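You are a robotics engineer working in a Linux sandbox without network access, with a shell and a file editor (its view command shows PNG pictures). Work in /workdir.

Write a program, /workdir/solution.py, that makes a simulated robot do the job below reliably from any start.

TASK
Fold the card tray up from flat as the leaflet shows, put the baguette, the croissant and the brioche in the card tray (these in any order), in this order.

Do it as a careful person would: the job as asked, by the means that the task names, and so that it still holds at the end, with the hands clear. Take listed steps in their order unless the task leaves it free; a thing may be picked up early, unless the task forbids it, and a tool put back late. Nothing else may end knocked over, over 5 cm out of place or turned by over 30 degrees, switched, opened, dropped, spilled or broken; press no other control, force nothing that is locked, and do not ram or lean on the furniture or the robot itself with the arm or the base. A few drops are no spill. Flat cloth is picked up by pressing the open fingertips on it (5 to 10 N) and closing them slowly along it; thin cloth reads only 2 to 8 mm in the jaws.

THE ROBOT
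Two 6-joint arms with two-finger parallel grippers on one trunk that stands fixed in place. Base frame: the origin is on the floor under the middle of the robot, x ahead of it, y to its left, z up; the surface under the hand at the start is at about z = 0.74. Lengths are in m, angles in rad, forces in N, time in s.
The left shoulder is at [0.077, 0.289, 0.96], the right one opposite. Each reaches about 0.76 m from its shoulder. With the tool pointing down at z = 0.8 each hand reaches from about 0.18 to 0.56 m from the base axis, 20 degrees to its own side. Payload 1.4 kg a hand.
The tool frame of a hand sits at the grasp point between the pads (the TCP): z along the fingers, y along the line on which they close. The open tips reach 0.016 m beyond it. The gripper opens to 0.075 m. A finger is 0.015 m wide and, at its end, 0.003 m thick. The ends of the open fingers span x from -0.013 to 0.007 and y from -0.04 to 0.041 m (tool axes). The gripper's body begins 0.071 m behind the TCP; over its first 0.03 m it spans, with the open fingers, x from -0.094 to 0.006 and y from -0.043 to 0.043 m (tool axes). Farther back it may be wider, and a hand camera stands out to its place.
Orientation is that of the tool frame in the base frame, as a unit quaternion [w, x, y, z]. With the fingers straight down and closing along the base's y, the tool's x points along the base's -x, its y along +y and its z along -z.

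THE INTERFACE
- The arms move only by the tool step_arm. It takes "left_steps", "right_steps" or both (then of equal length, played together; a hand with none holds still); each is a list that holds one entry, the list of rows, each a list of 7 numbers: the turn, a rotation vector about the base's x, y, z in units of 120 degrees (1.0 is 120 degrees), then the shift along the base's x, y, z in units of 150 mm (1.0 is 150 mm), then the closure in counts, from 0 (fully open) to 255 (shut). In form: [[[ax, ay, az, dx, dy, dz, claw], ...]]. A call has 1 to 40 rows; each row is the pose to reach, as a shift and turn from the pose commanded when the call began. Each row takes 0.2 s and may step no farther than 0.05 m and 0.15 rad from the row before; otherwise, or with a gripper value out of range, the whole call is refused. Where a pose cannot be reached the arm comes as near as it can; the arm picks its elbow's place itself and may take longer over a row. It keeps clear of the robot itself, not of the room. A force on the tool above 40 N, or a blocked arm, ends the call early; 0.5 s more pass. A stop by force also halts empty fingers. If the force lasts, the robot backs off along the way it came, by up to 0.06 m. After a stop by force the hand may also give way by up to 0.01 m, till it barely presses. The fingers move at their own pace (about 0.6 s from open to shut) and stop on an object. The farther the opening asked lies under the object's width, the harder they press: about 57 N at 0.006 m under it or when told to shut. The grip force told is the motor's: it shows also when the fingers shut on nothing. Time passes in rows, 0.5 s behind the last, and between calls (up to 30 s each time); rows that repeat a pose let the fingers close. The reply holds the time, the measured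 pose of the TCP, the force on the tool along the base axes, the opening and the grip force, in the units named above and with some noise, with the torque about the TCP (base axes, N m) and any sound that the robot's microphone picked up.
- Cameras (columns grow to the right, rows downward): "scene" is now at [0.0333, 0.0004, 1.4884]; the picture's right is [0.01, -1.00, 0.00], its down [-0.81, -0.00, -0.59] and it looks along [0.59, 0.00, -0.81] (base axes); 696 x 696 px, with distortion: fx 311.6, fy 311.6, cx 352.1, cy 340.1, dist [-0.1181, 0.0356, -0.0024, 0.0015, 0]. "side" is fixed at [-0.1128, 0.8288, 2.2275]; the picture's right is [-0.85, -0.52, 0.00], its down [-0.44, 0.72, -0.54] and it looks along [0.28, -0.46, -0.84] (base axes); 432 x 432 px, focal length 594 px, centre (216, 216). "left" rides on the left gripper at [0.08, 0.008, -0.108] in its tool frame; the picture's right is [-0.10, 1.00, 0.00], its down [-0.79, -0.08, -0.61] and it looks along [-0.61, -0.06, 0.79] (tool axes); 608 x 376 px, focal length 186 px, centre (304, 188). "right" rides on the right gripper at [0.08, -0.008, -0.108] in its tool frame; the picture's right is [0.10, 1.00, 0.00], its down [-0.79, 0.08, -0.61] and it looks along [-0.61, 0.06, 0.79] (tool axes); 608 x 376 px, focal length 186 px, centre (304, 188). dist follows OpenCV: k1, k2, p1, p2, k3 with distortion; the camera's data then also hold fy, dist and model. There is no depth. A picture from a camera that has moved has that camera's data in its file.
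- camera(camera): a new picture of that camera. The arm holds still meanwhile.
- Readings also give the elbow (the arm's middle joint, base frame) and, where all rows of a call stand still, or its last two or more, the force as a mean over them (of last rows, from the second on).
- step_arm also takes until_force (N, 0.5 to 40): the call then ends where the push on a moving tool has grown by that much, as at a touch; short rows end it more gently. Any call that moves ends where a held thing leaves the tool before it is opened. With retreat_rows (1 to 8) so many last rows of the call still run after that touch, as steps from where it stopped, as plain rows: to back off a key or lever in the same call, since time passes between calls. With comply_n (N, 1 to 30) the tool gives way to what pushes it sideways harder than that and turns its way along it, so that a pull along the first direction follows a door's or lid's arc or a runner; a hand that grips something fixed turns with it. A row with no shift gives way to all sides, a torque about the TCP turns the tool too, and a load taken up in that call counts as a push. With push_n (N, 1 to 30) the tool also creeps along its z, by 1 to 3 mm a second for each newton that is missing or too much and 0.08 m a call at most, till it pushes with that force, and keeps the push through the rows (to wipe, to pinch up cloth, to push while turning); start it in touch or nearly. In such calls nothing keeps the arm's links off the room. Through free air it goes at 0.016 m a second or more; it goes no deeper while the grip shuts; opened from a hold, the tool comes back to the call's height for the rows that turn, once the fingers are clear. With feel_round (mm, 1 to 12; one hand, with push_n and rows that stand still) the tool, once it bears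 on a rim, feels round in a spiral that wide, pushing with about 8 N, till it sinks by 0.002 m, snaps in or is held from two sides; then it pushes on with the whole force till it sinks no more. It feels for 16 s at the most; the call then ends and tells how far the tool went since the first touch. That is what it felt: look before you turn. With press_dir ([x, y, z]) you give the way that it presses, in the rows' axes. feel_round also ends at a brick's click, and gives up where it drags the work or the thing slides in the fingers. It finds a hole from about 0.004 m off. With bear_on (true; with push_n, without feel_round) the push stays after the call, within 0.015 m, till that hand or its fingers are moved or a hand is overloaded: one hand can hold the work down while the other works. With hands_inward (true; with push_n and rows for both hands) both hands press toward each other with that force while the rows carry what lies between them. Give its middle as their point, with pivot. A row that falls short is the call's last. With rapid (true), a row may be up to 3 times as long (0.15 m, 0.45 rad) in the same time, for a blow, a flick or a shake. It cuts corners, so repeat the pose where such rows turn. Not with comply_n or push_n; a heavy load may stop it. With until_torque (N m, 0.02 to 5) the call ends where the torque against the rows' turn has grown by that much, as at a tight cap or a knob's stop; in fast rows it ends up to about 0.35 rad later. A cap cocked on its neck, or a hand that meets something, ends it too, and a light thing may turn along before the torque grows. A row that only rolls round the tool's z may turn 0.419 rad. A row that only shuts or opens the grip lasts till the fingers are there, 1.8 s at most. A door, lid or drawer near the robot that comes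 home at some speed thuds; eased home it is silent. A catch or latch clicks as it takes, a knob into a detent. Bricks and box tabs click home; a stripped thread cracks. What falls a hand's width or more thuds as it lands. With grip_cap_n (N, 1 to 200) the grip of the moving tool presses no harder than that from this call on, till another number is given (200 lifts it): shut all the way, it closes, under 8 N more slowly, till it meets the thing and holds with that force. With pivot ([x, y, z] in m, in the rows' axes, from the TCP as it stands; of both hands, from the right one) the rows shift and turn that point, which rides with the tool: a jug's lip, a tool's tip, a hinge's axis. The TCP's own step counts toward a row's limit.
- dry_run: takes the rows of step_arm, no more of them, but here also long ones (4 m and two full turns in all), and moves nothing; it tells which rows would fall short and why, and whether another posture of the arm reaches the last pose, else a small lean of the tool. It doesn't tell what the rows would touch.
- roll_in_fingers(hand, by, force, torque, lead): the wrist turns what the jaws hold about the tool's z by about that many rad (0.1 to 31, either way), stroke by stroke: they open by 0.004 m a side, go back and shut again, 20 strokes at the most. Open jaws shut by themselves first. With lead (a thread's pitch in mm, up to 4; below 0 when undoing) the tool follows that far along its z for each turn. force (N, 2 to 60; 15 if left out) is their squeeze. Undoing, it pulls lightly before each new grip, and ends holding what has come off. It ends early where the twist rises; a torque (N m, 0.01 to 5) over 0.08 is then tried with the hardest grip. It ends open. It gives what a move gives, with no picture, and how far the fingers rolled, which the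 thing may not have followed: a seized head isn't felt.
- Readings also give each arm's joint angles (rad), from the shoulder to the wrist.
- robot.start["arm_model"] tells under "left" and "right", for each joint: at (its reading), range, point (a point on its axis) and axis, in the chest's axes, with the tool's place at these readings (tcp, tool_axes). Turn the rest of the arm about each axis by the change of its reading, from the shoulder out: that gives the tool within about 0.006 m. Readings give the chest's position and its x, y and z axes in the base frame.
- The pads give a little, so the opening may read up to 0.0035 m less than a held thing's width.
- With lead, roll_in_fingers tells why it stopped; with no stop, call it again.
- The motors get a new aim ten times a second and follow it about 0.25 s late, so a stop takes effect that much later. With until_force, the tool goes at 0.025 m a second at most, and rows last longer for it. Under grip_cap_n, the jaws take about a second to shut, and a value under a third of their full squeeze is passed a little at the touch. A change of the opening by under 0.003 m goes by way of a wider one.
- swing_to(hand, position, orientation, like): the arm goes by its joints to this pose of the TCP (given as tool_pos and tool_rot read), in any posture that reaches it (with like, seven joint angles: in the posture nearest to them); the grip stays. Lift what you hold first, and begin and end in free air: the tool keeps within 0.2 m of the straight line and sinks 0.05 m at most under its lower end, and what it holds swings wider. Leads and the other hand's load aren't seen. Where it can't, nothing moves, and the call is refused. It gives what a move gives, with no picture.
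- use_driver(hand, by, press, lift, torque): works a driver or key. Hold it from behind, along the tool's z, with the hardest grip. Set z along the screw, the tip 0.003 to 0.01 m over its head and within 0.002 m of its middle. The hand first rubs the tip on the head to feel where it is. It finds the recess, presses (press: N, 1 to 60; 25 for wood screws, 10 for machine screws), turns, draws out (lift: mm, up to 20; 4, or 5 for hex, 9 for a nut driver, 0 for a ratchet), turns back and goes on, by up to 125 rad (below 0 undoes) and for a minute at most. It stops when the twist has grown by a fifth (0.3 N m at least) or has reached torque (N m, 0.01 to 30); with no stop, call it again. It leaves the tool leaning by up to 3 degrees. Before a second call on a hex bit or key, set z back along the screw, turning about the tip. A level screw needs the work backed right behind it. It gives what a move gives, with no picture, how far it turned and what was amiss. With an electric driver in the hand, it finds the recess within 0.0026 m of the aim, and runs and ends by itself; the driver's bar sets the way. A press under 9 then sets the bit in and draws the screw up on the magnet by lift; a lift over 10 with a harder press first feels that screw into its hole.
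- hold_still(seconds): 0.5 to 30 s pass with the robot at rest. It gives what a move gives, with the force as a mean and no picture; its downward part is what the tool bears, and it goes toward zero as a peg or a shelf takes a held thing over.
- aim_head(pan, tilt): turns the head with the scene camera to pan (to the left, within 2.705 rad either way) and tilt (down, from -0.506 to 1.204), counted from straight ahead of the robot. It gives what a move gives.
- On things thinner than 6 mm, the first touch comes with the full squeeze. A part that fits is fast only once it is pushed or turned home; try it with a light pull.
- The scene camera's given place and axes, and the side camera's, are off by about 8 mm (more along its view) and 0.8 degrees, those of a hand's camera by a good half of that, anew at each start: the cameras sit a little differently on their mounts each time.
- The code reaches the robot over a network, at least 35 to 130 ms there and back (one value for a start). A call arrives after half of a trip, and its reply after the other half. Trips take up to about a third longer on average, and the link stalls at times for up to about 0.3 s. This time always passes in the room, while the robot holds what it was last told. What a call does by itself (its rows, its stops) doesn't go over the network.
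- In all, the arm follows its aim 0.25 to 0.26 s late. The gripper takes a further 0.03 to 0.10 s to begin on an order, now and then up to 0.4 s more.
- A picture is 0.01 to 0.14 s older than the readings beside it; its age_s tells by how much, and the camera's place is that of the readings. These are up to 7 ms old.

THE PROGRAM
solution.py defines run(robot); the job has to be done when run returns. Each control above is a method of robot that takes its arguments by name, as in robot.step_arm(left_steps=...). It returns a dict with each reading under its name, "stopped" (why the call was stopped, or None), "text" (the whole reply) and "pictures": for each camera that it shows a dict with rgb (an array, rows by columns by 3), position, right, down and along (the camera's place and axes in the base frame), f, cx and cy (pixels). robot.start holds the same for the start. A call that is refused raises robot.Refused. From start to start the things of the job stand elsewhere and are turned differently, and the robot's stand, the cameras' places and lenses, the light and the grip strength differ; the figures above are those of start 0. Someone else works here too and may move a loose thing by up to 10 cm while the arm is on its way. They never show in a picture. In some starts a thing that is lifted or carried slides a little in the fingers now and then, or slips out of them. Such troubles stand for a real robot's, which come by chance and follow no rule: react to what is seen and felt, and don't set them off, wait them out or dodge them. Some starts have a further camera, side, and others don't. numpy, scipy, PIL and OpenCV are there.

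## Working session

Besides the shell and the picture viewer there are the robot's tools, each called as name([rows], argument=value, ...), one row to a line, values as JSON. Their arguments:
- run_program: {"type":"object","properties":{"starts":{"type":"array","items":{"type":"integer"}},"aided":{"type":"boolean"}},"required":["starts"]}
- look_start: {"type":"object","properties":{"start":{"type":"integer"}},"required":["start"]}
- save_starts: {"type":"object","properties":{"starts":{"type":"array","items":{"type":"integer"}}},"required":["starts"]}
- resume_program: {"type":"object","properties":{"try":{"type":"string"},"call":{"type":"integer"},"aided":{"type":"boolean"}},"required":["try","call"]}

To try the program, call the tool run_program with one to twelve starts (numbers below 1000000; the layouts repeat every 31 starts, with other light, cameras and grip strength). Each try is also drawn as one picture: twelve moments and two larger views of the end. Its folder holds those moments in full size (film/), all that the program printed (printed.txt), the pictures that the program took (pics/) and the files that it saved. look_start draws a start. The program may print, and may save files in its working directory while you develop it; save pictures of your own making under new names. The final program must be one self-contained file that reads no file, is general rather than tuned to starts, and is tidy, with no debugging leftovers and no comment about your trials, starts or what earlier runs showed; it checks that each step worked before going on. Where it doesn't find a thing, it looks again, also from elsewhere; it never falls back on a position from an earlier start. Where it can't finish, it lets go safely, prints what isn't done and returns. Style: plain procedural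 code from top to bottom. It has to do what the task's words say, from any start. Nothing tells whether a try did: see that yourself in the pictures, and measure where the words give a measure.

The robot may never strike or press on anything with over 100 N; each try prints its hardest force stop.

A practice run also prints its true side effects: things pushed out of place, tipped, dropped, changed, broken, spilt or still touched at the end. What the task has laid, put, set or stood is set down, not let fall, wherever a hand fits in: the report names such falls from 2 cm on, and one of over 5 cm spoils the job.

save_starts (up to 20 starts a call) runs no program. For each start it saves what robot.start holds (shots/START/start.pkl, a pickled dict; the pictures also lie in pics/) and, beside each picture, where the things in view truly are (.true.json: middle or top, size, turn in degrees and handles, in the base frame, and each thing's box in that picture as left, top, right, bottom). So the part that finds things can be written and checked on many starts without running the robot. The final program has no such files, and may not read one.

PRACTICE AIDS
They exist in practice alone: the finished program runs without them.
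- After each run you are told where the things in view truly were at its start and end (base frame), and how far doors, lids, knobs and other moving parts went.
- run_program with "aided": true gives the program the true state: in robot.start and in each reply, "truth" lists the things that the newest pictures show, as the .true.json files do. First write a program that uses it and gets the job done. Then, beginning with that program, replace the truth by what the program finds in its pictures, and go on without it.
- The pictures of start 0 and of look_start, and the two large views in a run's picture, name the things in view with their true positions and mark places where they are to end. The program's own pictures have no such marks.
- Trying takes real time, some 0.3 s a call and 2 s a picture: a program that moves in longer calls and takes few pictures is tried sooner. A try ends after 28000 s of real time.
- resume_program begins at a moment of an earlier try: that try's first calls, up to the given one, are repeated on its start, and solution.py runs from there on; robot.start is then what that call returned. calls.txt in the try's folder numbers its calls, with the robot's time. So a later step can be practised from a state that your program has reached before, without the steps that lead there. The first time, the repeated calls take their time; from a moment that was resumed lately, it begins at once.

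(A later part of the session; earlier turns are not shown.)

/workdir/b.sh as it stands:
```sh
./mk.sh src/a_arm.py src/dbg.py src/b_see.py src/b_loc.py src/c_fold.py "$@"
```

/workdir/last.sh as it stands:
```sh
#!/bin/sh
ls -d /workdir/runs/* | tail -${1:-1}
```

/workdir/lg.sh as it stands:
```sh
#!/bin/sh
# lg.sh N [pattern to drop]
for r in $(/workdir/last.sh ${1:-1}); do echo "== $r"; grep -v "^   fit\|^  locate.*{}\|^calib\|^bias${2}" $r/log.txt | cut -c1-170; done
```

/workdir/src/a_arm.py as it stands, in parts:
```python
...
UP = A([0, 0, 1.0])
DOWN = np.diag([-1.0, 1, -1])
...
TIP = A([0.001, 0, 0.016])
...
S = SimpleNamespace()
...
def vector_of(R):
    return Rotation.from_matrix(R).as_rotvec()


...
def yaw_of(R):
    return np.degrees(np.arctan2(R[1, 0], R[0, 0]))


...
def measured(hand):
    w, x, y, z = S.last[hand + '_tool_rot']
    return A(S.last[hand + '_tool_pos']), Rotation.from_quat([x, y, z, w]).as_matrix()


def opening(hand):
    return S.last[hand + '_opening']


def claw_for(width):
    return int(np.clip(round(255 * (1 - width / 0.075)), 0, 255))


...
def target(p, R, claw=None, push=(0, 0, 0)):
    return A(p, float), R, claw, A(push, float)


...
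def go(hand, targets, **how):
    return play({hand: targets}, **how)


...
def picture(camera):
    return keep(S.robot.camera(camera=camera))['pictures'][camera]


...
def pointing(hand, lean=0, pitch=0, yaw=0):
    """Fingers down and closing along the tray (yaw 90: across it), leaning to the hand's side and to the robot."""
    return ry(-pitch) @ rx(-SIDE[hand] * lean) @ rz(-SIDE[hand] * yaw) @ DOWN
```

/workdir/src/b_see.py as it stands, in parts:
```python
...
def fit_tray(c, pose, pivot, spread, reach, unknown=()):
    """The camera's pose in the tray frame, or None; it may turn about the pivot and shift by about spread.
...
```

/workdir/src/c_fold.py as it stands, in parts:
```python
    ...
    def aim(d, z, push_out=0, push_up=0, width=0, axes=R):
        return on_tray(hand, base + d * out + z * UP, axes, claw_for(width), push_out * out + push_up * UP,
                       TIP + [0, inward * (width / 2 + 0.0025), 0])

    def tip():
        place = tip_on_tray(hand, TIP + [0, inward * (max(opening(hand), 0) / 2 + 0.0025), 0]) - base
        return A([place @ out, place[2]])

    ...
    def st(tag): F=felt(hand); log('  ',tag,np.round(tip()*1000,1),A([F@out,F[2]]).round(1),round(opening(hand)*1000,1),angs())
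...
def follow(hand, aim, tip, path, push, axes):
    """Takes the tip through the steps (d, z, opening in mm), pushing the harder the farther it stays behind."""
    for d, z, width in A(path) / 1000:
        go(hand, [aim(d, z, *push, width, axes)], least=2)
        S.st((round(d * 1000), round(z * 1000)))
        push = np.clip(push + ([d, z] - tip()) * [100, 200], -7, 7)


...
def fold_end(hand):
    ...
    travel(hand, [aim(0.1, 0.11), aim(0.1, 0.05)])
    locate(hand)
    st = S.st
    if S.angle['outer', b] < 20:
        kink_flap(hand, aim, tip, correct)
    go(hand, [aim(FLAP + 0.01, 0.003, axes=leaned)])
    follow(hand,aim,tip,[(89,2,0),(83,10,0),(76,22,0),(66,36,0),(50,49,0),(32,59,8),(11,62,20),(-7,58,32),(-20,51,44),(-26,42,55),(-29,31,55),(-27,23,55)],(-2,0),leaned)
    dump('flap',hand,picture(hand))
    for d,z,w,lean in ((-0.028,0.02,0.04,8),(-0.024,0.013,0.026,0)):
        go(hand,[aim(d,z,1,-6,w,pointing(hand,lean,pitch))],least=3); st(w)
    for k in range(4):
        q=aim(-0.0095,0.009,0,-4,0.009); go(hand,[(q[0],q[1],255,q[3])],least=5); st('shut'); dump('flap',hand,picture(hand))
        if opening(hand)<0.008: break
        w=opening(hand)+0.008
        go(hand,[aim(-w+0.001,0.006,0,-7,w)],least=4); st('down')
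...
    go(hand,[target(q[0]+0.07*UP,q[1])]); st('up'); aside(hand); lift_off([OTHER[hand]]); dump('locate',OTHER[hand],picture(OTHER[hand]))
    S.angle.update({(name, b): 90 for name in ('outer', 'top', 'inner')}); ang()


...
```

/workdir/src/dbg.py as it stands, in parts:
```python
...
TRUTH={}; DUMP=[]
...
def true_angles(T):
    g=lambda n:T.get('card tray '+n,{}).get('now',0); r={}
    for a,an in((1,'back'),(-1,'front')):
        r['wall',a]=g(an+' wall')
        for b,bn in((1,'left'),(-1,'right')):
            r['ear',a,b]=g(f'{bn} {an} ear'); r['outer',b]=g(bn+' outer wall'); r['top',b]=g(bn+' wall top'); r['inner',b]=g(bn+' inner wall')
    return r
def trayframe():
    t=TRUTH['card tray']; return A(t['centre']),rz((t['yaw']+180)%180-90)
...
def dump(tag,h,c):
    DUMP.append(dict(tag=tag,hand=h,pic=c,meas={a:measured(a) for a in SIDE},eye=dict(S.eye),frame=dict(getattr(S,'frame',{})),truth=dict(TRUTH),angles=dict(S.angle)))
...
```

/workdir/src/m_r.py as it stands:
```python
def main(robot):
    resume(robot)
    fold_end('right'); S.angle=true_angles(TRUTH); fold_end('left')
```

```bash
cd /workdir; ./lg.sh 1
```

```text
== /workdir/runs/052_start1
    #3 resumed tray [0.389, 0.106, 0.741] -91.0 tilt 0 F=84 B=72 RFe=80 RBe=85 LFe=88 LBe=90 Li=1
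plan -0.21 [0.    0.04  0.001] [-25.   0.   0.] [0]
hold [-2.7 39.8  1.5] [-0.6, 3.3, 16.9]
   down [105.3   0.6] [-0.2 -6.7] 0.0 F=84 B=72 RFe=80 RBe=85 LFe=88 LBe=90
   meet [88.3  0.4] [-3.1 -2.7] 0.0 
   push [88.5  0.5] [-5.7 -3.6] 0.0 
   rise [64.  43.6] [-4.1 -2.1] 0.0 Rt=43 Ri=24
   free [113.    7.2] [-0.1 -1.5] 0.0 Rt=18 Ri=7
   (89, 2) [82.9  6.8] [-0.7 -1.2] 0.0 
   (83, 10) [82.2  9.1] [-0.5 -0.2] 0.0 
   (76, 22) [78.6 17.3] [-0.4  1.3] 0.0 Rt=25 Ri=11
   (66, 36) [68.2 32.7] [-0.9  1.3] 0.0 Ro=6 Rt=35 Ri=16
   (50, 49) [51.2 46.1] [-1.3  0.2] 0.0 Ro=12 Rt=46 Ri=21
   (32, 59) [31.3 61.2] [-1.4 -0.3] 7.8 Ro=32 Rt=51 Ri=20
   (11, 62) [ 8.3 69.1] [-1.2 -1.5] 19.7 F=82 RFe=82 Ro=52
   (-7, 58) [-9.8 64.6] [-1.9 -3.2] 31.6 RFe=85 RBe=89 Ro=63 Rt=62
   (-20, 51) [-22.8  55.4] [-1.4 -3.4] 43.7 B=79 RFe=87 RBe=99 Ro=70 Rt=76
   (-26, 42) [-27.9  45.6] [-0.5 -3.9] 54.7 F=86 B=86 RFe=88 RBe=100 Ro=74 Rt=88
   (-29, 31) [-29.5  44.7] [-3.2 -9.8] 54.7 Rt=86 Ri=23
   (-27, 23) [-33.6  36.5] [ -1.  -11.2] 54.9 B=91 RBe=105 Ro=84 Rt=78 Ri=38
   0.04 [-36.   37.2] [  0.6 -12.4] 40.1 RFe=89 RBe=106 Ro=87 Ri=36
   0.026 [-20.   7.] [ 1.  -4.9] 26.2 B=86 RBe=90 Ro=89 Rt=80 Ri=85
   shut [-6.5  7.4] [ 0.1 -1.8] 5.4 Ro=90 Rt=69 Ri=111
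   open [-22.6  11.4] [0.1 1. ] 25.5 Ro=88 Ri=91
   up [-13.5  74.3] [0.6 3.5] 25.3 B=78 RFe=85 RBe=84 Ro=49 Rt=45 Ri=58
    #52  tray [0.389, 0.105, 0.741] -90.0 tilt 0 F=86 B=78 RFe=85 RBe=84 LFe=88 LBe=89 Ro=49 Rt=45 Ri=58
plan -0.21 [ 0.    -0.04   0.001] [25.  0.  0.] [0]
hold [ -3.4 -43.9   0.1] [3.7, -2.8, 18.0]
   down [104.3  -0.3] [ 0.3 -6.1] 0.0 Ro=45
   meet [102.1  -0.6] [-6.6 -5. ] 0.0 
   push [88.7 -0.6] [-7.3 -4.1] 0.0 
   rise [65.  40.6] [-4.6  1.2] 0.0 Lt=39 Li=24
   free [112.4   7.4] [ 0.1 -2. ] 0.0 Lt=14 Li=7
   (89, 2) [83.2  2.4] [-1.2  0.3] 0.0 
   (83, 10) [80.3  8.9] [-1.   1.2] 0.0 Lt=20 Li=10
   (76, 22) [74.7 21.1] [-1.1  1.6] 0.0 Lo=5 Lt=25 Li=13
   (66, 36) [65.2 35.3] [-1.1  1.5] 0.0 Lo=13 Lt=29 Li=16
   (50, 49) [50.2 47.4] [-1.1  2.1] 0.0 Lo=20 Lt=36 Li=20
   (32, 59) [34.4 58.2] [-1.7  2.1] 7.8 Lo=34 Lt=40
   (11, 62) [13.5 63.8] [-2.5  0.1] 19.7 Lo=52 Lt=46
   (-7, 58) [-9.8 63.4] [-2.2 -3.9] 31.6 Lo=75 Lt=44
   (-20, 51) [-24.2  56.2] [-1.3 -5.8] 43.9 LBe=96 Lo=86 Lt=53
   (-26, 42) [-30.3  45.6] [-0.5 -5.6] 54.9 LFe=90 LBe=100 Lo=90 Lt=73
   (-29, 31) [-31.2  31.9] [-0.3 -5.2] 54.9 RBe=86 LBe=92 Lt=101
   (-27, 23) [-30.   24.4] [ 0.8 -4. ] 55.1 Lt=102 Li=30
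   0.04 [-28.7  15.1] [ 1.6 -4.4] 40.1 LBe=91 Li=46
   0.026 [-25.4   6.8] [ 1.8 -3. ] 26.2 Li=56
   shut [-6.2  5.9] [ 0.2 -4.9] 5.4 Lt=73 Li=108
   open [-20.4   4.1] [0.4 2.9] 25.5 Lo=88 Lt=75 Li=87
   up [-17.   77.4] [0.5 3. ] 25.3 LBe=86 Lo=51 Lt=54 Li=55
    #92  tray [0.389, 0.105, 0.741] -90.0 tilt 0 F=86 B=81 RFe=84 RBe=85 LFe=89 LBe=86 Ro=45 Rt=44 Ri=58 Lo=50 Lt=54 Li=55
```

```bash
cd /workdir; python3 - <<'E'
s=open('src/c_fold.py').read()
old="    go(hand,[(q[0],q[1],claw_for(0.025),q[3]*0)],least=3); st('open')\n"
assert old in s
s=s.replace(old,"""    p,R=measured(hand); R=S.goal[hand][1]
    go(hand,[target(p,R,255,-4*UP)],least=4,grip_cap_n=8); st('eased')
    go(hand,[target(p-0.003*UP,R,255,-14*UP)],least=4); st('pressed')
    go(hand,[target(p-0.003*UP,R,255,-20*UP)],least=4,grip_cap_n=4); st('pressed'); dump('flap',hand,picture(hand))
    go(hand,[target(p,R,255,-3*UP)],least=3); st('eased')
    go(hand,[target(p,R,claw_for(0.025))],least=3,grip_cap_n=200); st('open')
""")
open('src/c_fold.py','w').write(s)
E
./b.sh src/m_r.py && echo ok
```

```text
ok
```

resume_program(try="047_start1", call=187, aided=true)

```text
start 1: the program ran to its end; ended at 376 s after 49 calls; force stops 1, the hardest at 40 N; side effects: card tray is still touched; card tray right inner is still touched; picture: runs/053_start1/film.png
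truly, at the start (base frame, m): card tray middle [0.413, 0.098, 0.741], turned -84.0 degrees; baguette middle [0.496, -0.276, 0.77], turned -59.0 degrees; card tray inside top [0.417, 0.098, 0.742], turned -84.0 degrees; croissant middle [0.587, -0.426, 0.771], turned -59.0 degrees; brioche middle [0.515, -0.365, 0.78], turned -59.0 degrees; card tray front wall middle [0.303, 0.086, 0.741], turned to 0.0 degrees (shut 90.0, open 0.0); card tray right front ear middle [0.32, -0.061, 0.741], turned to 0.0 degrees (shut 90.0, open 0.0); card tray right outer wall middle [0.427, -0.035, 0.741], turned to 0.0 degrees (shut 90.0, open 0.0); card tray right wall top middle [0.43, -0.059, 0.741], turned to 0.0 degrees (shut 90.0, open 0.0); card tray right inner wall middle [0.432, -0.083, 0.741], turned to 0.0 degrees (shut 90.0, open 0.0); card tray left front ear middle [0.289, 0.233, 0.741], turned to 0.0 degrees (shut 90.0, open 0.0); card tray left outer wall middle [0.4, 0.23, 0.741], turned to 0.0 degrees (shut 90.0, open 0.0); card tray left wall top middle [0.397, 0.254, 0.741], turned to 0.0 degrees (shut 90.0, open 0.0); card tray back wall middle [0.523, 0.109, 0.741], turned to 0.0 degrees (shut 90.0, open 0.0); card tray right back ear middle [0.537, -0.038, 0.741], turned to 0.0 degrees (shut 90.0, open 0.0); card tray left inner wall middle [0.394, 0.278, 0.741], turned to 0.0 degrees (shut 90.0, open 0.0)
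truly, at the end (base frame, m): card tray middle [0.389, 0.105, 0.741], turned -90.0 degrees; baguette middle [0.496, -0.276, 0.77], turned -59.0 degrees; card tray inside top [0.393, 0.105, 0.742], turned -90.0 degrees; croissant middle [0.587, -0.426, 0.771], turned -59.0 degrees; brioche middle [0.515, -0.365, 0.78], turned -59.0 degrees; card tray right outer wall middle [0.388, -0.007, 0.763], turned to 88.6 degrees (shut 90.0, open 0.0); card tray right inner wall middle [0.388, 0.004, 0.765], turned to 81.2 degrees (shut 90.0, open 0.0); card tray right wall top middle [0.388, -0.005, 0.785], turned to 82.9 degrees (shut 90.0, open 0.0); card tray right back ear middle [0.439, -0.004, 0.765], turned to 89.6 degrees (shut 90.0, open 0.0); card tray right front ear middle [0.338, -0.004, 0.764], turned to 89.6 degrees (shut 90.0, open 0.0); card tray left front ear middle [0.34, 0.215, 0.764], turned to 88.4 degrees (shut 90.0, open 0.0); card tray left back ear middle [0.441, 0.213, 0.765], turned to 89.4 degrees (shut 90.0, open 0.0); card tray left outer wall middle [0.39, 0.238, 0.741], turned to 0.0 degrees (shut 90.0, open 0.0); card tray front wall middle [0.299, 0.105, 0.763], turned to 85.9 degrees (shut 90.0, open 0.0); card tray back wall middle [0.48, 0.104, 0.763], turned to 85.3 degrees (shut 90.0, open 0.0); card tray left wall top middle [0.391, 0.262, 0.741], turned to 0.2 degrees (shut 90.0, open 0.0)
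truly, parts that move: card tray front wall turns from 90 (shut) to 0 (open) degrees: 0 at the start, 0 to 85.9 on the way, 85.9 at the end; card tray right front ear turns from 90 (shut) to 0 (open) degrees: 0 at the start, 0 to 89.6 on the way, 89.6 at the end; card tray right outer wall turns from 90 (shut) to 0 (open) degrees: 0 at the start, 0 to 88.6 on the way, 88.6 at the end; card tray right wall top turns from 90 (shut) to 0 (open) degrees: 0 at the start, -0.3 to 87.8 on the way, 82.9 at the end; card tray right inner wall turns from 90 (shut) to 0 (open) degrees: 0 at the start, -0.2 to 81.2 on the way, 81.2 at the end; card tray left front ear turns from 90 (shut) to 0 (open) degrees: 0 at the start, 0 to 88.5 on the way, 88.4 at the end; card tray left outer wall turns from 90 (shut) to 0 (open) degrees: 0 at the start, 0 to 0 on the way, 0 at the end; card tray left wall top turns from 90 (shut) to 0 (open) degrees: 0 at the start, 0 to 0.2 on the way, 0.2 at the end
TROUBLE stopped in row 3 (right hand): the force on the tool passed its limit at 40 N (the readings are from after the stop); the commanded pose is now the measured one
```

```bash
cd /workdir; ./lg.sh 1
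```

```text
== /workdir/runs/053_start1
    #3 resumed tray [0.389, 0.106, 0.741] -91.0 tilt 0 F=84 B=72 RFe=80 RBe=85 LFe=88 LBe=90 Li=1
plan -0.21 [0.    0.04  0.001] [-25.   0.   0.] [0]
hold [-4.6 39.7  1.5] [2.7, 3.4, 17.1]
   down [105.8  -3.3] [ 0.2 -4.5] 0.0 F=84 B=72 RFe=80 RBe=85 LFe=88 LBe=90
   meet [87.6  0.3] [-3.  -2.9] 0.0 
   push [87.7  0.4] [-5.7 -3.7] 0.0 
   rise [38.7 44.5] [ 0.2 -1.2] 0.0 
   free [113.2   7.5] [-0.1 -1.8] 0.0 
   meet [90.4  0.3] [-4.2 -3.9] 0.0 
   push [88.1  0.7] [-7.2 -4.1] 0.0 
   rise [63.5 44. ] [-3.8 -1.9] 0.0 Rt=42 Ri=24
   free [111.6   7.5] [ 0.1 -1.4] 0.0 Rt=18 Ri=7
   (89, 2) [81.8  6.2] [-0.9 -0. ] 0.0 
   (83, 10) [81.6  8.9] [-0.5  0.1] 0.0 
   (76, 22) [78.7 16.7] [-0.4  0.9] 0.0 Ro=2 Rt=23 Ri=10
   (66, 36) [67.8 33.7] [-0.7  1. ] 0.0 Ro=8 Rt=33 Ri=16
   (50, 49) [51.5 46.4] [-0.9  0.5] 0.0 Ro=14 Rt=44 Ri=21
   (32, 59) [33.9 61.3] [-1.3 -0.1] 7.8 Ro=32 Rt=46 Ri=20
   (11, 62) [ 9.4 69.9] [-1.2 -1.3] 19.7 F=82 RFe=83 Ro=54 Rt=48
   (-7, 58) [-11.  63.] [-1.8 -2.6] 31.8 B=73 RFe=85 RBe=91 Ro=64 Rt=63 Ri=21
   (-20, 51) [-23.2  55.3] [-1.7 -3.7] 43.7 B=80 RFe=88 RBe=100 Ro=72 Rt=75
   (-26, 42) [-29.3  45.2] [-1.  -4.6] 54.7 F=86 B=87 Ro=76 Rt=88
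   (-29, 31) [-30.4  44. ] [-2.4 -8.6] 54.7 RFe=89 RBe=101 Rt=86 Ri=23
   (-27, 23) [-32.8  36.6] [ -0.7 -10.7] 54.9 B=91 RBe=104 Ro=83 Rt=79 Ri=38
   0.04 [-35.3  37.8] [  0.6 -12.3] 40.1 RBe=106 Ro=87 Ri=34
  NOTE stopped in row 3 (right hand): the force on the tool passed its limit at 40 N (the readings are from after the stop); the commanded pose is now the measured one
TROUBLE stopped in row 3 (right hand): the force on the tool passed its limit at 40 N (the readings are from after the stop); the commanded pose is now the measured one
```

```bash
cd /workdir; python3 - <<'E'
s=open('src/c_fold.py').read()
a=s.index("    for d,z,w,lean in ((-0.028,0.02,0.04,8)"); b=s.index("    p,R=measured(hand); R=S.goal")
s=s[:a]+"""    for w,lean in ((0.046,12),(0.038,8),(0.031,4),(0.025,0),(0.025,0),(0.025,0)):
        if w<0.026 and opening(hand)<0.027 and tip()[1]<0.011: break
        go(hand,[aim(min(-w+0.002,-0.024) if w<0.035 else -0.03,max(tip()[1]-0.008,0.007),1,-4.5,w,pointing(hand,lean,pitch))],least=3); st(w)
    for k in range(4):
        q=aim(-0.0095,0.008,0,-3,0.009); go(hand,[(q[0],q[1],255,q[3])],least=5); st('shut'); dump('flap',hand,picture(hand))
        if opening(hand)<0.008: break
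        w=opening(hand)+0.008
        go(hand,[aim(-w+0.001,0.006,0,-6,w)],least=4); st('down')
"""+s[b:]
s=s.replace("push = np.clip(push + ([d, z] - tip()) * [100, 200], -7, 7)","push = np.clip(push + ([d, z] - tip()) * [100, 200], -4.5, 4.5)")
open('src/c_fold.py','w').write(s)
E
./b.sh src/m_r.py && echo ok
```

```text
ok
```

resume_program(try="047_start1", call=187, aided=true)

```text
start 1: the program ran to its end; ended at 459 s after 116 calls; force stops 0; side effects: none; picture: runs/054_start1/film.png
truly, at the start (base frame, m): card tray middle [0.413, 0.098, 0.741], turned -84.0 degrees; baguette middle [0.496, -0.276, 0.77], turned -59.0 degrees; card tray inside top [0.417, 0.098, 0.742], turned -84.0 degrees; croissant middle [0.587, -0.426, 0.771], turned -59.0 degrees; brioche middle [0.515, -0.365, 0.78], turned -59.0 degrees; card tray front wall middle [0.303, 0.086, 0.741], turned to 0.0 degrees (shut 90.0, open 0.0); card tray right front ear middle [0.32, -0.061, 0.741], turned to 0.0 degrees (shut 90.0, open 0.0); card tray right outer wall middle [0.427, -0.035, 0.741], turned to 0.0 degrees (shut 90.0, open 0.0); card tray right wall top middle [0.43, -0.059, 0.741], turned to 0.0 degrees (shut 90.0, open 0.0); card tray right inner wall middle [0.432, -0.083, 0.741], turned to 0.0 degrees (shut 90.0, open 0.0); card tray left front ear middle [0.289, 0.233, 0.741], turned to 0.0 degrees (shut 90.0, open 0.0); card tray left outer wall middle [0.4, 0.23, 0.741], turned to 0.0 degrees (shut 90.0, open 0.0); card tray left wall top middle [0.397, 0.254, 0.741], turned to 0.0 degrees (shut 90.0, open 0.0); card tray back wall middle [0.523, 0.109, 0.741], turned to 0.0 degrees (shut 90.0, open 0.0); card tray right back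 ear middle [0.537, -0.038, 0.741], turned to 0.0 degrees (shut 90.0, open 0.0); card tray left inner wall middle [0.394, 0.278, 0.741], turned to 0.0 degrees (shut 90.0, open 0.0)
truly, at the end (base frame, m): card tray middle [0.389, 0.107, 0.741], turned -91.0 degrees; baguette middle [0.496, -0.276, 0.77], turned -59.0 degrees; card tray inside top [0.393, 0.107, 0.742], turned -91.0 degrees; croissant middle [0.587, -0.426, 0.771], turned -59.0 degrees; brioche middle [0.515, -0.365, 0.78], turned -59.0 degrees; card tray right inner wall middle [0.388, -0.02, 0.792], turned to 72.2 degrees (shut 90.0, open 0.0); card tray right front ear middle [0.338, -0.004, 0.764], turned to 85.5 degrees (shut 90.0, open 0.0); card tray right outer wall middle [0.388, -0.019, 0.757], turned to 47.2 degrees (shut 90.0, open 0.0); card tray right back ear middle [0.439, -0.005, 0.765], turned to 85.2 degrees (shut 90.0, open 0.0); card tray right wall top middle [0.388, -0.035, 0.776], turned to 18.7 degrees (shut 90.0, open 0.0); card tray front wall middle [0.3, 0.108, 0.763], turned to 87.0 degrees (shut 90.0, open 0.0); card tray back wall middle [0.48, 0.106, 0.763], turned to 85.0 degrees (shut 90.0, open 0.0); card tray left wall top middle [0.39, 0.216, 0.785], turned to 79.3 degrees (shut 90.0, open 0.0); card tray left front ear middle [0.34, 0.216, 0.764], turned to 89.7 degrees (shut 90.0, open 0.0); card tray left outer wall middle [0.39, 0.218, 0.763], turned to 89.4 degrees (shut 90.0, open 0.0); card tray left inner wall middle [0.39, 0.213, 0.764], turned to 99.6 degrees (shut 90.0, open 0.0)
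truly, parts that move: card tray front wall turns from 90 (shut) to 0 (open) degrees: 0 at the start, 0 to 87.5 on the way, 87 at the end; card tray right front ear turns from 90 (shut) to 0 (open) degrees: 0 at the start, 0 to 96.6 on the way, 85.5 at the end; card tray right outer wall turns from 90 (shut) to 0 (open) degrees: 0 at the start, 0 to 90.5 on the way, 47.2 at the end; card tray right wall top turns from 90 (shut) to 0 (open) degrees: 0 at the start, -10.5 to 90.1 on the way, 18.7 at the end; card tray right inner wall turns from 90 (shut) to 0 (open) degrees: 0 at the start, -0.2 to 127.2 on the way, 72.2 at the end; card tray left front ear turns from 90 (shut) to 0 (open) degrees: 0 at the start, 0 to 89.7 on the way, 89.7 at the end; card tray left outer wall turns from 90 (shut) to 0 (open) degrees: 0 at the start, 0 to 90 on the way, 89.4 at the end; card tray left wall top turns from 90 (shut) to 0 (open) degrees: 0 at the start, 0 to 101.6 on the way, 79.3 at the end
```

```bash
cd /workdir; ./lg.sh 1
```

```text
== /workdir/runs/054_start1
    #3 resumed tray [0.389, 0.106, 0.741] -91.0 tilt 0 F=84 B=72 RFe=80 RBe=85 LFe=88 LBe=90 Li=1
plan -0.21 [0.    0.04  0.001] [-25.   0.   0.] [0]
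hold [-3.1 39.9  1.5] [-0.4, 3.3, 16.8]
   down [105.9  -2.8] [ 0.2 -4.7] 0.0 F=84 B=72 RFe=80 RBe=85 LFe=88 LBe=90
   meet [87.8  0.3] [-3.2 -3.2] 0.0 
   push [88.   0.3] [-5.7 -3.8] 0.0 
   rise [38.8 44.5] [ 0.2 -1.3] 0.0 
   free [112.2   7.5] [-0.1 -1.9] 0.0 
   meet [91.4  0.1] [-4.4 -4.4] 0.0 
   push [88.   0.2] [-6.3 -4.2] 0.0 
   rise [64.4 44.4] [-4.1 -2.4] 0.0 Ro=2 Rt=42 Ri=22
   free [111.8   7.1] [ 0.1 -1.3] 0.0 Ro=0 Rt=17 Ri=6
   (89, 2) [84.2  5.6] [-0.7 -0.9] 0.0 
   (83, 10) [82.5  9.7] [-0.8 -0.7] 0.0 
   (76, 22) [79.6 17.1] [-1.2  0.3] 0.0 Rt=24 Ri=10
   (66, 36) [69.3 33.8] [-1.6  0.4] 0.0 Ro=6 Rt=33 Ri=14
   (50, 49) [50.2 48.2] [-1.4  0.5] 0.0 Ro=13 Rt=48 Ri=20
   (32, 59) [31.6 63. ] [-1.5 -0.5] 7.8 Ro=32 Rt=52 Ri=18
   (11, 62) [10.  67.2] [-1.6 -1.8] 19.7 F=82 RFe=81 Ro=46 Rt=59
   (-7, 58) [-8.9 61.4] [-1.8 -2.6] 31.6 RFe=84 RBe=91 Ro=57 Rt=73
   (-20, 51) [-22.9  55. ] [-2.2 -3.4] 43.7 B=79 RFe=87 RBe=102 Ro=67 Rt=81
   (-26, 42) [-30.2  46.4] [-1.6 -4.8] 54.7 F=86 B=86 RFe=88 RBe=104 Ro=72 Rt=90
   (-29, 31) [-31.1  45. ] [-2.8 -9. ] 54.7 RFe=93 Rt=88 Ri=21
   (-27, 23) [-31.6  43. ] [ -1.8 -11.2] 54.7 B=87 RFe=95 RBe=106 Ro=74 Rt=84 Ri=26
   0.046 [-31.7  44.1] [ 0.5 -8.9] 45.9 Ri=28
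   0.038 [-31.9  44.1] [ 0.6 -8.1] 38.8 B=88 RFe=97 RBe=107 Ro=76 Rt=80 Ri=32
   0.031 [-27.  43.] [ 0.3 -7.9] 31.6 F=88 B=91 RFe=89 RBe=109 Ro=80 Rt=77 Ri=38
   0.025 [-26.3  43.4] [ 0.9 -8. ] 27.5 Ro=86 Rt=35 Ri=82
   0.025 [-26.2  43.4] [ 1.  -8.1] 27.5 
   0.025 [-26.6  43.3] [ 0.4 -8. ] 27.5 Ri=83
   shut [-21.6  42.5] [ -0.7 -16.5] 20.1 RBe=106 Ro=90 Rt=-10 Ri=127
   down [-24.    6.6] [-0.7 -5.6] 27.7 B=85 RBe=90 Rt=48 Ri=112
   shut [-7.4  7.2] [ 0.  -2.9] 5.4 Rt=54 Ri=125
   eased [-8.   6.8] [ 0.3 -2.7] 6.1 
   pressed [-7.2  6.4] [ -0.4 -15.4] 6.1 Rt=56 Ri=124
   pressed [-7.2  6.6] [ -1.8 -19.2] 6.1 
   eased [-8.8  7.1] [ 0.5 -0.6] 6.1 
   open [-15.9   6.9] [-0.3 -0.3] 25.3 Rt=51 Ri=118
   up [-16.6  73.8] [-0.1  2.7] 25.2 B=77 RFe=86 RBe=85 Ro=52 Rt=19 Ri=72
    #69  tray [0.389, 0.105, 0.741] -90.0 tilt 0 F=88 B=77 RFe=86 RBe=85 LFe=88 LBe=89 Ro=52 Rt=19 Ri=72
plan -0.21 [ 0.    -0.04   0.001] [25.  0.  0.] [0]
hold [ -1.5 -44.   -0. ] [2.7, -2.0, 18.6]
   down [104.1  -1.9] [ 0.4 -5. ] 0.0 Ro=47 Rt=21 Ri=79
   meet [101.9  -1.1] [-6.6 -4.4] 0.0 
   push [88.  -0.5] [-7.2 -2.4] 0.0 
   rise [64.3 40.8] [-4.5  1. ] 0.0 Lt=40 Li=23
   free [112.2   8.2] [ 0.1 -2.3] 0.0 Lt=16 Li=6
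   (89, 2) [83.2  3.2] [-1.2  0.1] 0.0 
   (83, 10) [80.7  8.9] [-1.   1.2] 0.0 Lt=20 Li=9
   (76, 22) [75.6 19.2] [-1.1  2.5] 0.0 Lo=4 Lt=25 Li=12
   (66, 36) [65.3 34.1] [-1.1  2.6] 0.0 Lo=11 Lt=32 Li=15
   (50, 49) [50.2 47.1] [-1.2  2.9] 0.0 Lo=20 Lt=38 Li=19
   (32, 59) [33.  59.1] [-1.5  2.6] 7.8 Lo=35 Lt=42
   (11, 62) [12.6 62.9] [-2.1  0.7] 19.7 Lo=48 Lt=53 Li=20
   (-7, 58) [-8.7 63.6] [-2.6 -4. ] 31.6 Lo=68
   (-20, 51) [-23.1  56.6] [-1.6 -5.2] 43.7 LBe=94 Lo=79 Lt=63
   (-26, 42) [-29.   45.1] [-0.9 -5. ] 54.7 LBe=97 Lo=82 Lt=82
   (-29, 31) [-30.5  37.8] [-1.5 -8.3] 54.7 RBe=87 Lo=85 Lt=90 Li=23
   (-27, 23) [-29.2  23.5] [ 0.4 -5. ] 54.9 LBe=91 Lo=89 Lt=102 Li=34
   0.046 [-29.7  12.7] [ 0.9 -5.3] 46.1 Li=47
   0.038 [-28.9   6.3] [ 1. -4.] 38.1 LBe=90 Li=52
   0.031 [-27.1   3.5] [ 1.  -3.4] 31.3 Li=55
   0.025 [-24.8   2.5] [ 1.6 -2. ] 25.3 Li=57
   shut [-6.1  2.9] [ 0.4 -0.2] 5.4 RBe=85 LFe=90 Lo=90 Lt=71 Li=110
   eased [-6.7  2.2] [-0.2 -5.9] 6.1 Lt=73 Li=107
   pressed [-6.4  2.2] [ -0.9 -16.7] 6.1 Lt=76 Li=104
   pressed [-6.4  1.8] [ -0.1 -22.5] 6.1 
   eased [-6.5  2.7] [-0.1 -0. ] 6.1 
   open [-15.7   2.4] [-0.2 -0.2] 25.2 Lt=78 Li=101
   up [-16.7  75.2] [-0.3  3.4] 25.2 
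    #116  tray [0.389, 0.107, 0.741] -91.0 tilt 0 F=87 B=85 RFe=86 RBe=85 LFe=90 LBe=90 Ro=47 Rt=19 Ri=72 Lo=89 Lt=79 Li=100
```

```bash
cd /workdir; cat > dev/v4.py <<'E'
import sys,pickle,glob
for f in ('a_arm','dbg','b_see'): exec(open(f'/workdir/src/{f}.py').read())
for r in sys.argv[1:]:
  run=glob.glob(f'/workdir/runs/{r}*')[0]; D=pickle.load(open(run+'/dump.pkl','rb')); rows=[]
  for i,d in enumerate(D[:-1]):
    h=d['hand']
    if d['tag']!='locate' or h not in D[i+1]['frame'] or D[i+1]['frame'][h][0] is d['frame'][h][0]: continue
    TRUTH.update(d['truth']); p,R=d['meas'][h]; o0,T0=trayframe(); Rh,th=d['eye'][h]; o,T=d['frame'][h]
    S.angle=true_angles(d['truth'])
    v=fit_tray(d['pic'],(Rh@R.T@T0,T0.T@(p+R@th-o0)),T0.T@(p-o0),[.04]*3+[.01]*3,40)
    if v is None: continue
    tip=v[1]+v[0].T@Rh@(TIP-th); T=(Rh@R.T).T@v[0]
    rows.append((h,i,(p+R@TIP).round(3),((o0+T0@tip-p-R@TIP)*1000).round(1),np.degrees(vector_of(T@T0.T)).round(1),o0[:2],round(yaw_of(T0)),np.degrees(vector_of(R@DOWN)).round()))
  for x in sorted(rows,key=lambda x:x[:2]): print(*x)
E
python3 dev/v4.py 045_start1 047 045_start8 045_start20
```

```text
left 1 [0.4   0.102 0.807] [-1.2 -0.3  0.4] [-0.3  1.6  2.1] [0.413 0.098] 6 [-14.  -9.  -1.]
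left 3 [0.387 0.238 0.816] [-0.3  1.1  1.4] [-0.1  2.1  1.9] [0.413 0.098] 6 [-15.  -8.  -1.]
left 6 [0.266 0.288 0.828] [ 2.1 -0.3  1.9] [0.3 3.  1.3] [0.364 0.109] 2 [-20. -19. -87.]
left 10 [0.36  0.251 0.819] [-0.8  1.7  1.8] [-0.2  2.6  1.6] [0.367 0.11 ] 0 [-15.  -8.  -1.]
left 13 [0.423 0.247 0.821] [2.5 2.5 0.5] [-0.1  1.4  1.4] [0.414 0.108] 0 [-15.  -9.  -1.]
left 16 [0.491 0.291 0.832] [0.9 1.5 3. ] [0.5 2.5 1.5] [0.387 0.11 ] 1 [-19. -20. -87.]
left 19 [0.422 0.278 0.839] [0.1 1.4 0.5] [0.5 1.5 1.2] [0.387 0.11 ] 1 [0. 2. 1.]
left 20 [0.339 0.276 0.832] [-5.  -1.2  0.2] [0.5 1.6 2.1] [0.387 0.11 ] 1 [1. 2. 2.]
left 22 [0.389 0.148 0.8  ] [0.4 1.1 0.5] [0.1 2.3 1.3] [0.403 0.102] -4 [-24.   1.   3.]
left 24 [0.403 0.133 0.802] [-1.   1.5 -0.1] [0.  1.8 1.1] [0.402 0.102] -4 [-25.   3.  -2.]
left 26 [0.414 0.147 0.802] [0.6 1.5 0.8] [0.2 2.2 1.3] [0.402 0.102] -4 [-25.   1.  -5.]
left 34 [0.408 0.312 0.79 ] [2.  1.3 0.4] [0.5 1.8 1.5] [0.402 0.101] -4 [-0.  4. -3.]
right 2 [ 0.423 -0.043  0.822] [-2.   1.1  2.8] [-2.3  2.  -1.7] [0.413 0.098] 6 [ 15. -10.   1.]
right 5 [0.372 0.054 0.8  ] [-2.3 -3.4  5.4] [-2.5  2.8 -1.9] [0.364 0.108] 2 [45.  1.  1.]
right 7 [0.376 0.056 0.793] [-3.2 -3.3  4.2] [-2.2  2.3 -1.8] [0.367 0.11 ] 0 [43.  2. -1.]
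right 9 [ 0.358 -0.031  0.819] [-5.5  2.8  3.2] [-2.4  2.3 -2. ] [0.367 0.11 ] 0 [14. -9.  2.]
right 12 [ 0.42  -0.033  0.822] [2.  1.1 1.4] [-2.4  1.5 -2.2] [0.414 0.108] 0 [14. -9.  1.]
right 15 [0.358 0.074 0.802] [-11.4  -3.5   4.3] [-2.3  4.  -2.1] [0.387 0.109] 1 [45.  0. -0.]
right 17 [0.361 0.074 0.793] [-12.2  -2.1   3.9] [-2.1  2.4 -2.2] [0.387 0.11 ] 1 [43.  2. -3.]
right 18 [0.387 0.074 0.796] [-1.5 -0.4  1.5] [-2.5  1.6 -1.7] [0.387 0.11 ] 1 [23.  2. -1.]
right 21 [0.398 0.068 0.798] [-1.5 -1.1  0.6] [-2.3  1.6 -1.9] [0.403 0.102] -4 [22.  2. -1.]
right 23 [ 0.417 -0.065  0.838] [-0.6  1.9  0.5] [-2.3  0.7 -2. ] [0.403 0.102] -4 [ -3. -19.  -5.]
right 27 [ 0.392 -0.11   0.789] [ 0.6  2.8 -0.3] [-3.1  2.1 -1.4] [0.402 0.102] -4 [ 0.  2. -5.]
right 33 [0.395 0.053 0.793] [-1.4 -0.5  2.5] [-2.5  1.4 -1.9] [0.402 0.101] -4 [22.  0. -5.]
left 2 [0.424 0.28  0.831] [-0.7 -0.4  0.2] [0.5 1.6 2. ] [0.387 0.11 ] 1 [ 0. -0.  1.]
left 3 [0.341 0.278 0.833] [-2.2 -0.9  0.3] [0.4 1.7 1.9] [0.384 0.11 ] 3 [1. 3. 3.]
left 5 [0.379 0.148 0.799] [1.6 0.8 1.1] [-0.   2.3  1.5] [0.391 0.105] 0 [-24.   0.   5.]
left 8 [0.388 0.14  0.801] [-1.4  0.1  0. ] [-0.   1.9  2.3] [0.389 0.106] -1 [-25.   2.   2.]
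left 9 [0.384 0.152 0.803] [1.4 1.9 0.7] [0.1 2.4 2. ] [0.389 0.106] -1 [-25.   2.   1.]
left 17 [0.381 0.321 0.788] [3.4 0.5 0.2] [0.2 2.5 1.3] [0.389 0.106] 0 [0. 4. 0.]
right 1 [0.381 0.044 0.803] [-0.9 -0.1  2.8] [-2.5  1.8 -1.8] [0.387 0.11 ] 1 [25.  0.  1.]
right 4 [0.39  0.04  0.796] [-0.7 -0.9  1.5] [-2.6  1.4 -1.7] [0.391 0.105] 0 [22.  1. -1.]
right 6 [ 0.426 -0.058  0.835] [-1.8  0.5  0.9] [-1.9  0.7 -1.8] [0.39  0.105] 0 [ -1. -18.  -1.]
right 7 [ 0.352 -0.067  0.828] [-18.5   6.3  -1.6] [-2.3  3.4 -1.4] [0.39  0.105] -1 [-3. -9. -1.]
right 10 [ 0.402 -0.12   0.79 ] [-3.1  4.3 -1. ] [-2.7  2.3 -0.4] [0.389 0.106] -1 [-3.  4. -2.]
right 16 [0.388 0.059 0.795] [-0.5  0.3  2. ] [-2.5  1.5 -2.2] [0.389 0.106] 0 [22.  2. -2.]
left 1 [0.499 0.101 0.807] [-0.6  2.1 -0.6] [ 0.7 -1.6 -3.5] [0.503 0.098] 2 [-15. -10.  -1.]
left 3 [0.501 0.236 0.82 ] [ 2.3 -0.1  2.1] [ 1.5 -0.9 -3.7] [0.503 0.098] 2 [-15.  -9.  -2.]
right 2 [ 0.511 -0.044  0.826] [ 0.4 -5.8 -1.6] [-0.3 -0.9  0.4] [0.503 0.098] 2 [ 15. -10.   1.]
right 5 [0.428 0.073 0.804] [ 2.8 -7.1 -1.7] [ 0.  -0.8  0.1] [0.414 0.109] 1 [25.  0.  1.]
left 1 [0.385 0.133 0.807] [-0.8  0.5  0.1] [0.3 0.8 3.7] [0.389 0.123] 7 [-14.  -9.  -1.]
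left 3 [0.355 0.261 0.82 ] [ 2.5 -0.1  0.5] [0.7 1.7 3.4] [0.389 0.123] 7 [-15.  -8.  -3.]
right 2 [ 0.407 -0.017  0.823] [-1.6  0.1  1.2] [-1.2  0.   5.4] [0.389 0.123] 7 [ 15. -10.   1.]
right 5 [0.338 0.122 0.802] [-0.2  0.3  0.2] [-0.1 -1.2  5.3] [0.329 0.159] 0 [25.  0.  0.]
```

```bash
cd /workdir; ls; ls src dev; wc -l src/*; cat b.sh lg.sh
```

```text
__pycache__
b.sh
dev
last.sh
lg.sh
mk.sh
pics
runs
shots
solution.py
src
start0
v
dev:
akin.py
balls.npy
cal1.py
cal2.py
col.py
col2.py
e1.py
e10.py
e11.py
e12.py
e13.py
e14.py
e15.py
e16.py
e17.py
e18.py
e2.py
e3.py
e4.py
e5.py
e6.py
e7.py
e8.py
e9.py
fake.py
feas.py
feas2.py
fitc.py
fitk.py
fitk2.py
fits.pkl
kin.py
l2.py
lay.pkl
lay.py
lib0.py
lib1.py
m1.py
m2.py
m3.py
m4.py
m5.py
mont.py
ov.py
probe.pkl
show.py
sur.py
t1.py
t2.py
t3.py
v1.py
v2.py
v3.py
v4.py
vis0.py
vis1.py
vis2.py

src:
a_arm.py
b_loc.py
b_see.py
b_tmp.py
c_fold.py
dbg.py
m_a.py
m_r.py
  325 src/a_arm.py
  148 src/b_loc.py
  183 src/b_see.py
   69 src/b_tmp.py
  387 src/c_fold.py
   42 src/dbg.py
    6 src/m_a.py
    3 src/m_r.py
 1163 total
./mk.sh src/a_arm.py src/dbg.py src/b_see.py src/b_loc.py src/c_fold.py "$@"
#!/bin/sh
# lg.sh N [pattern to drop]
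for r in $(/workdir/last.sh ${1:-1}); do echo "== $r"; grep -v "^   fit\|^  locate.*{}\|^calib\|^bias${2}" $r/log.txt | cut -c1-170; done
```

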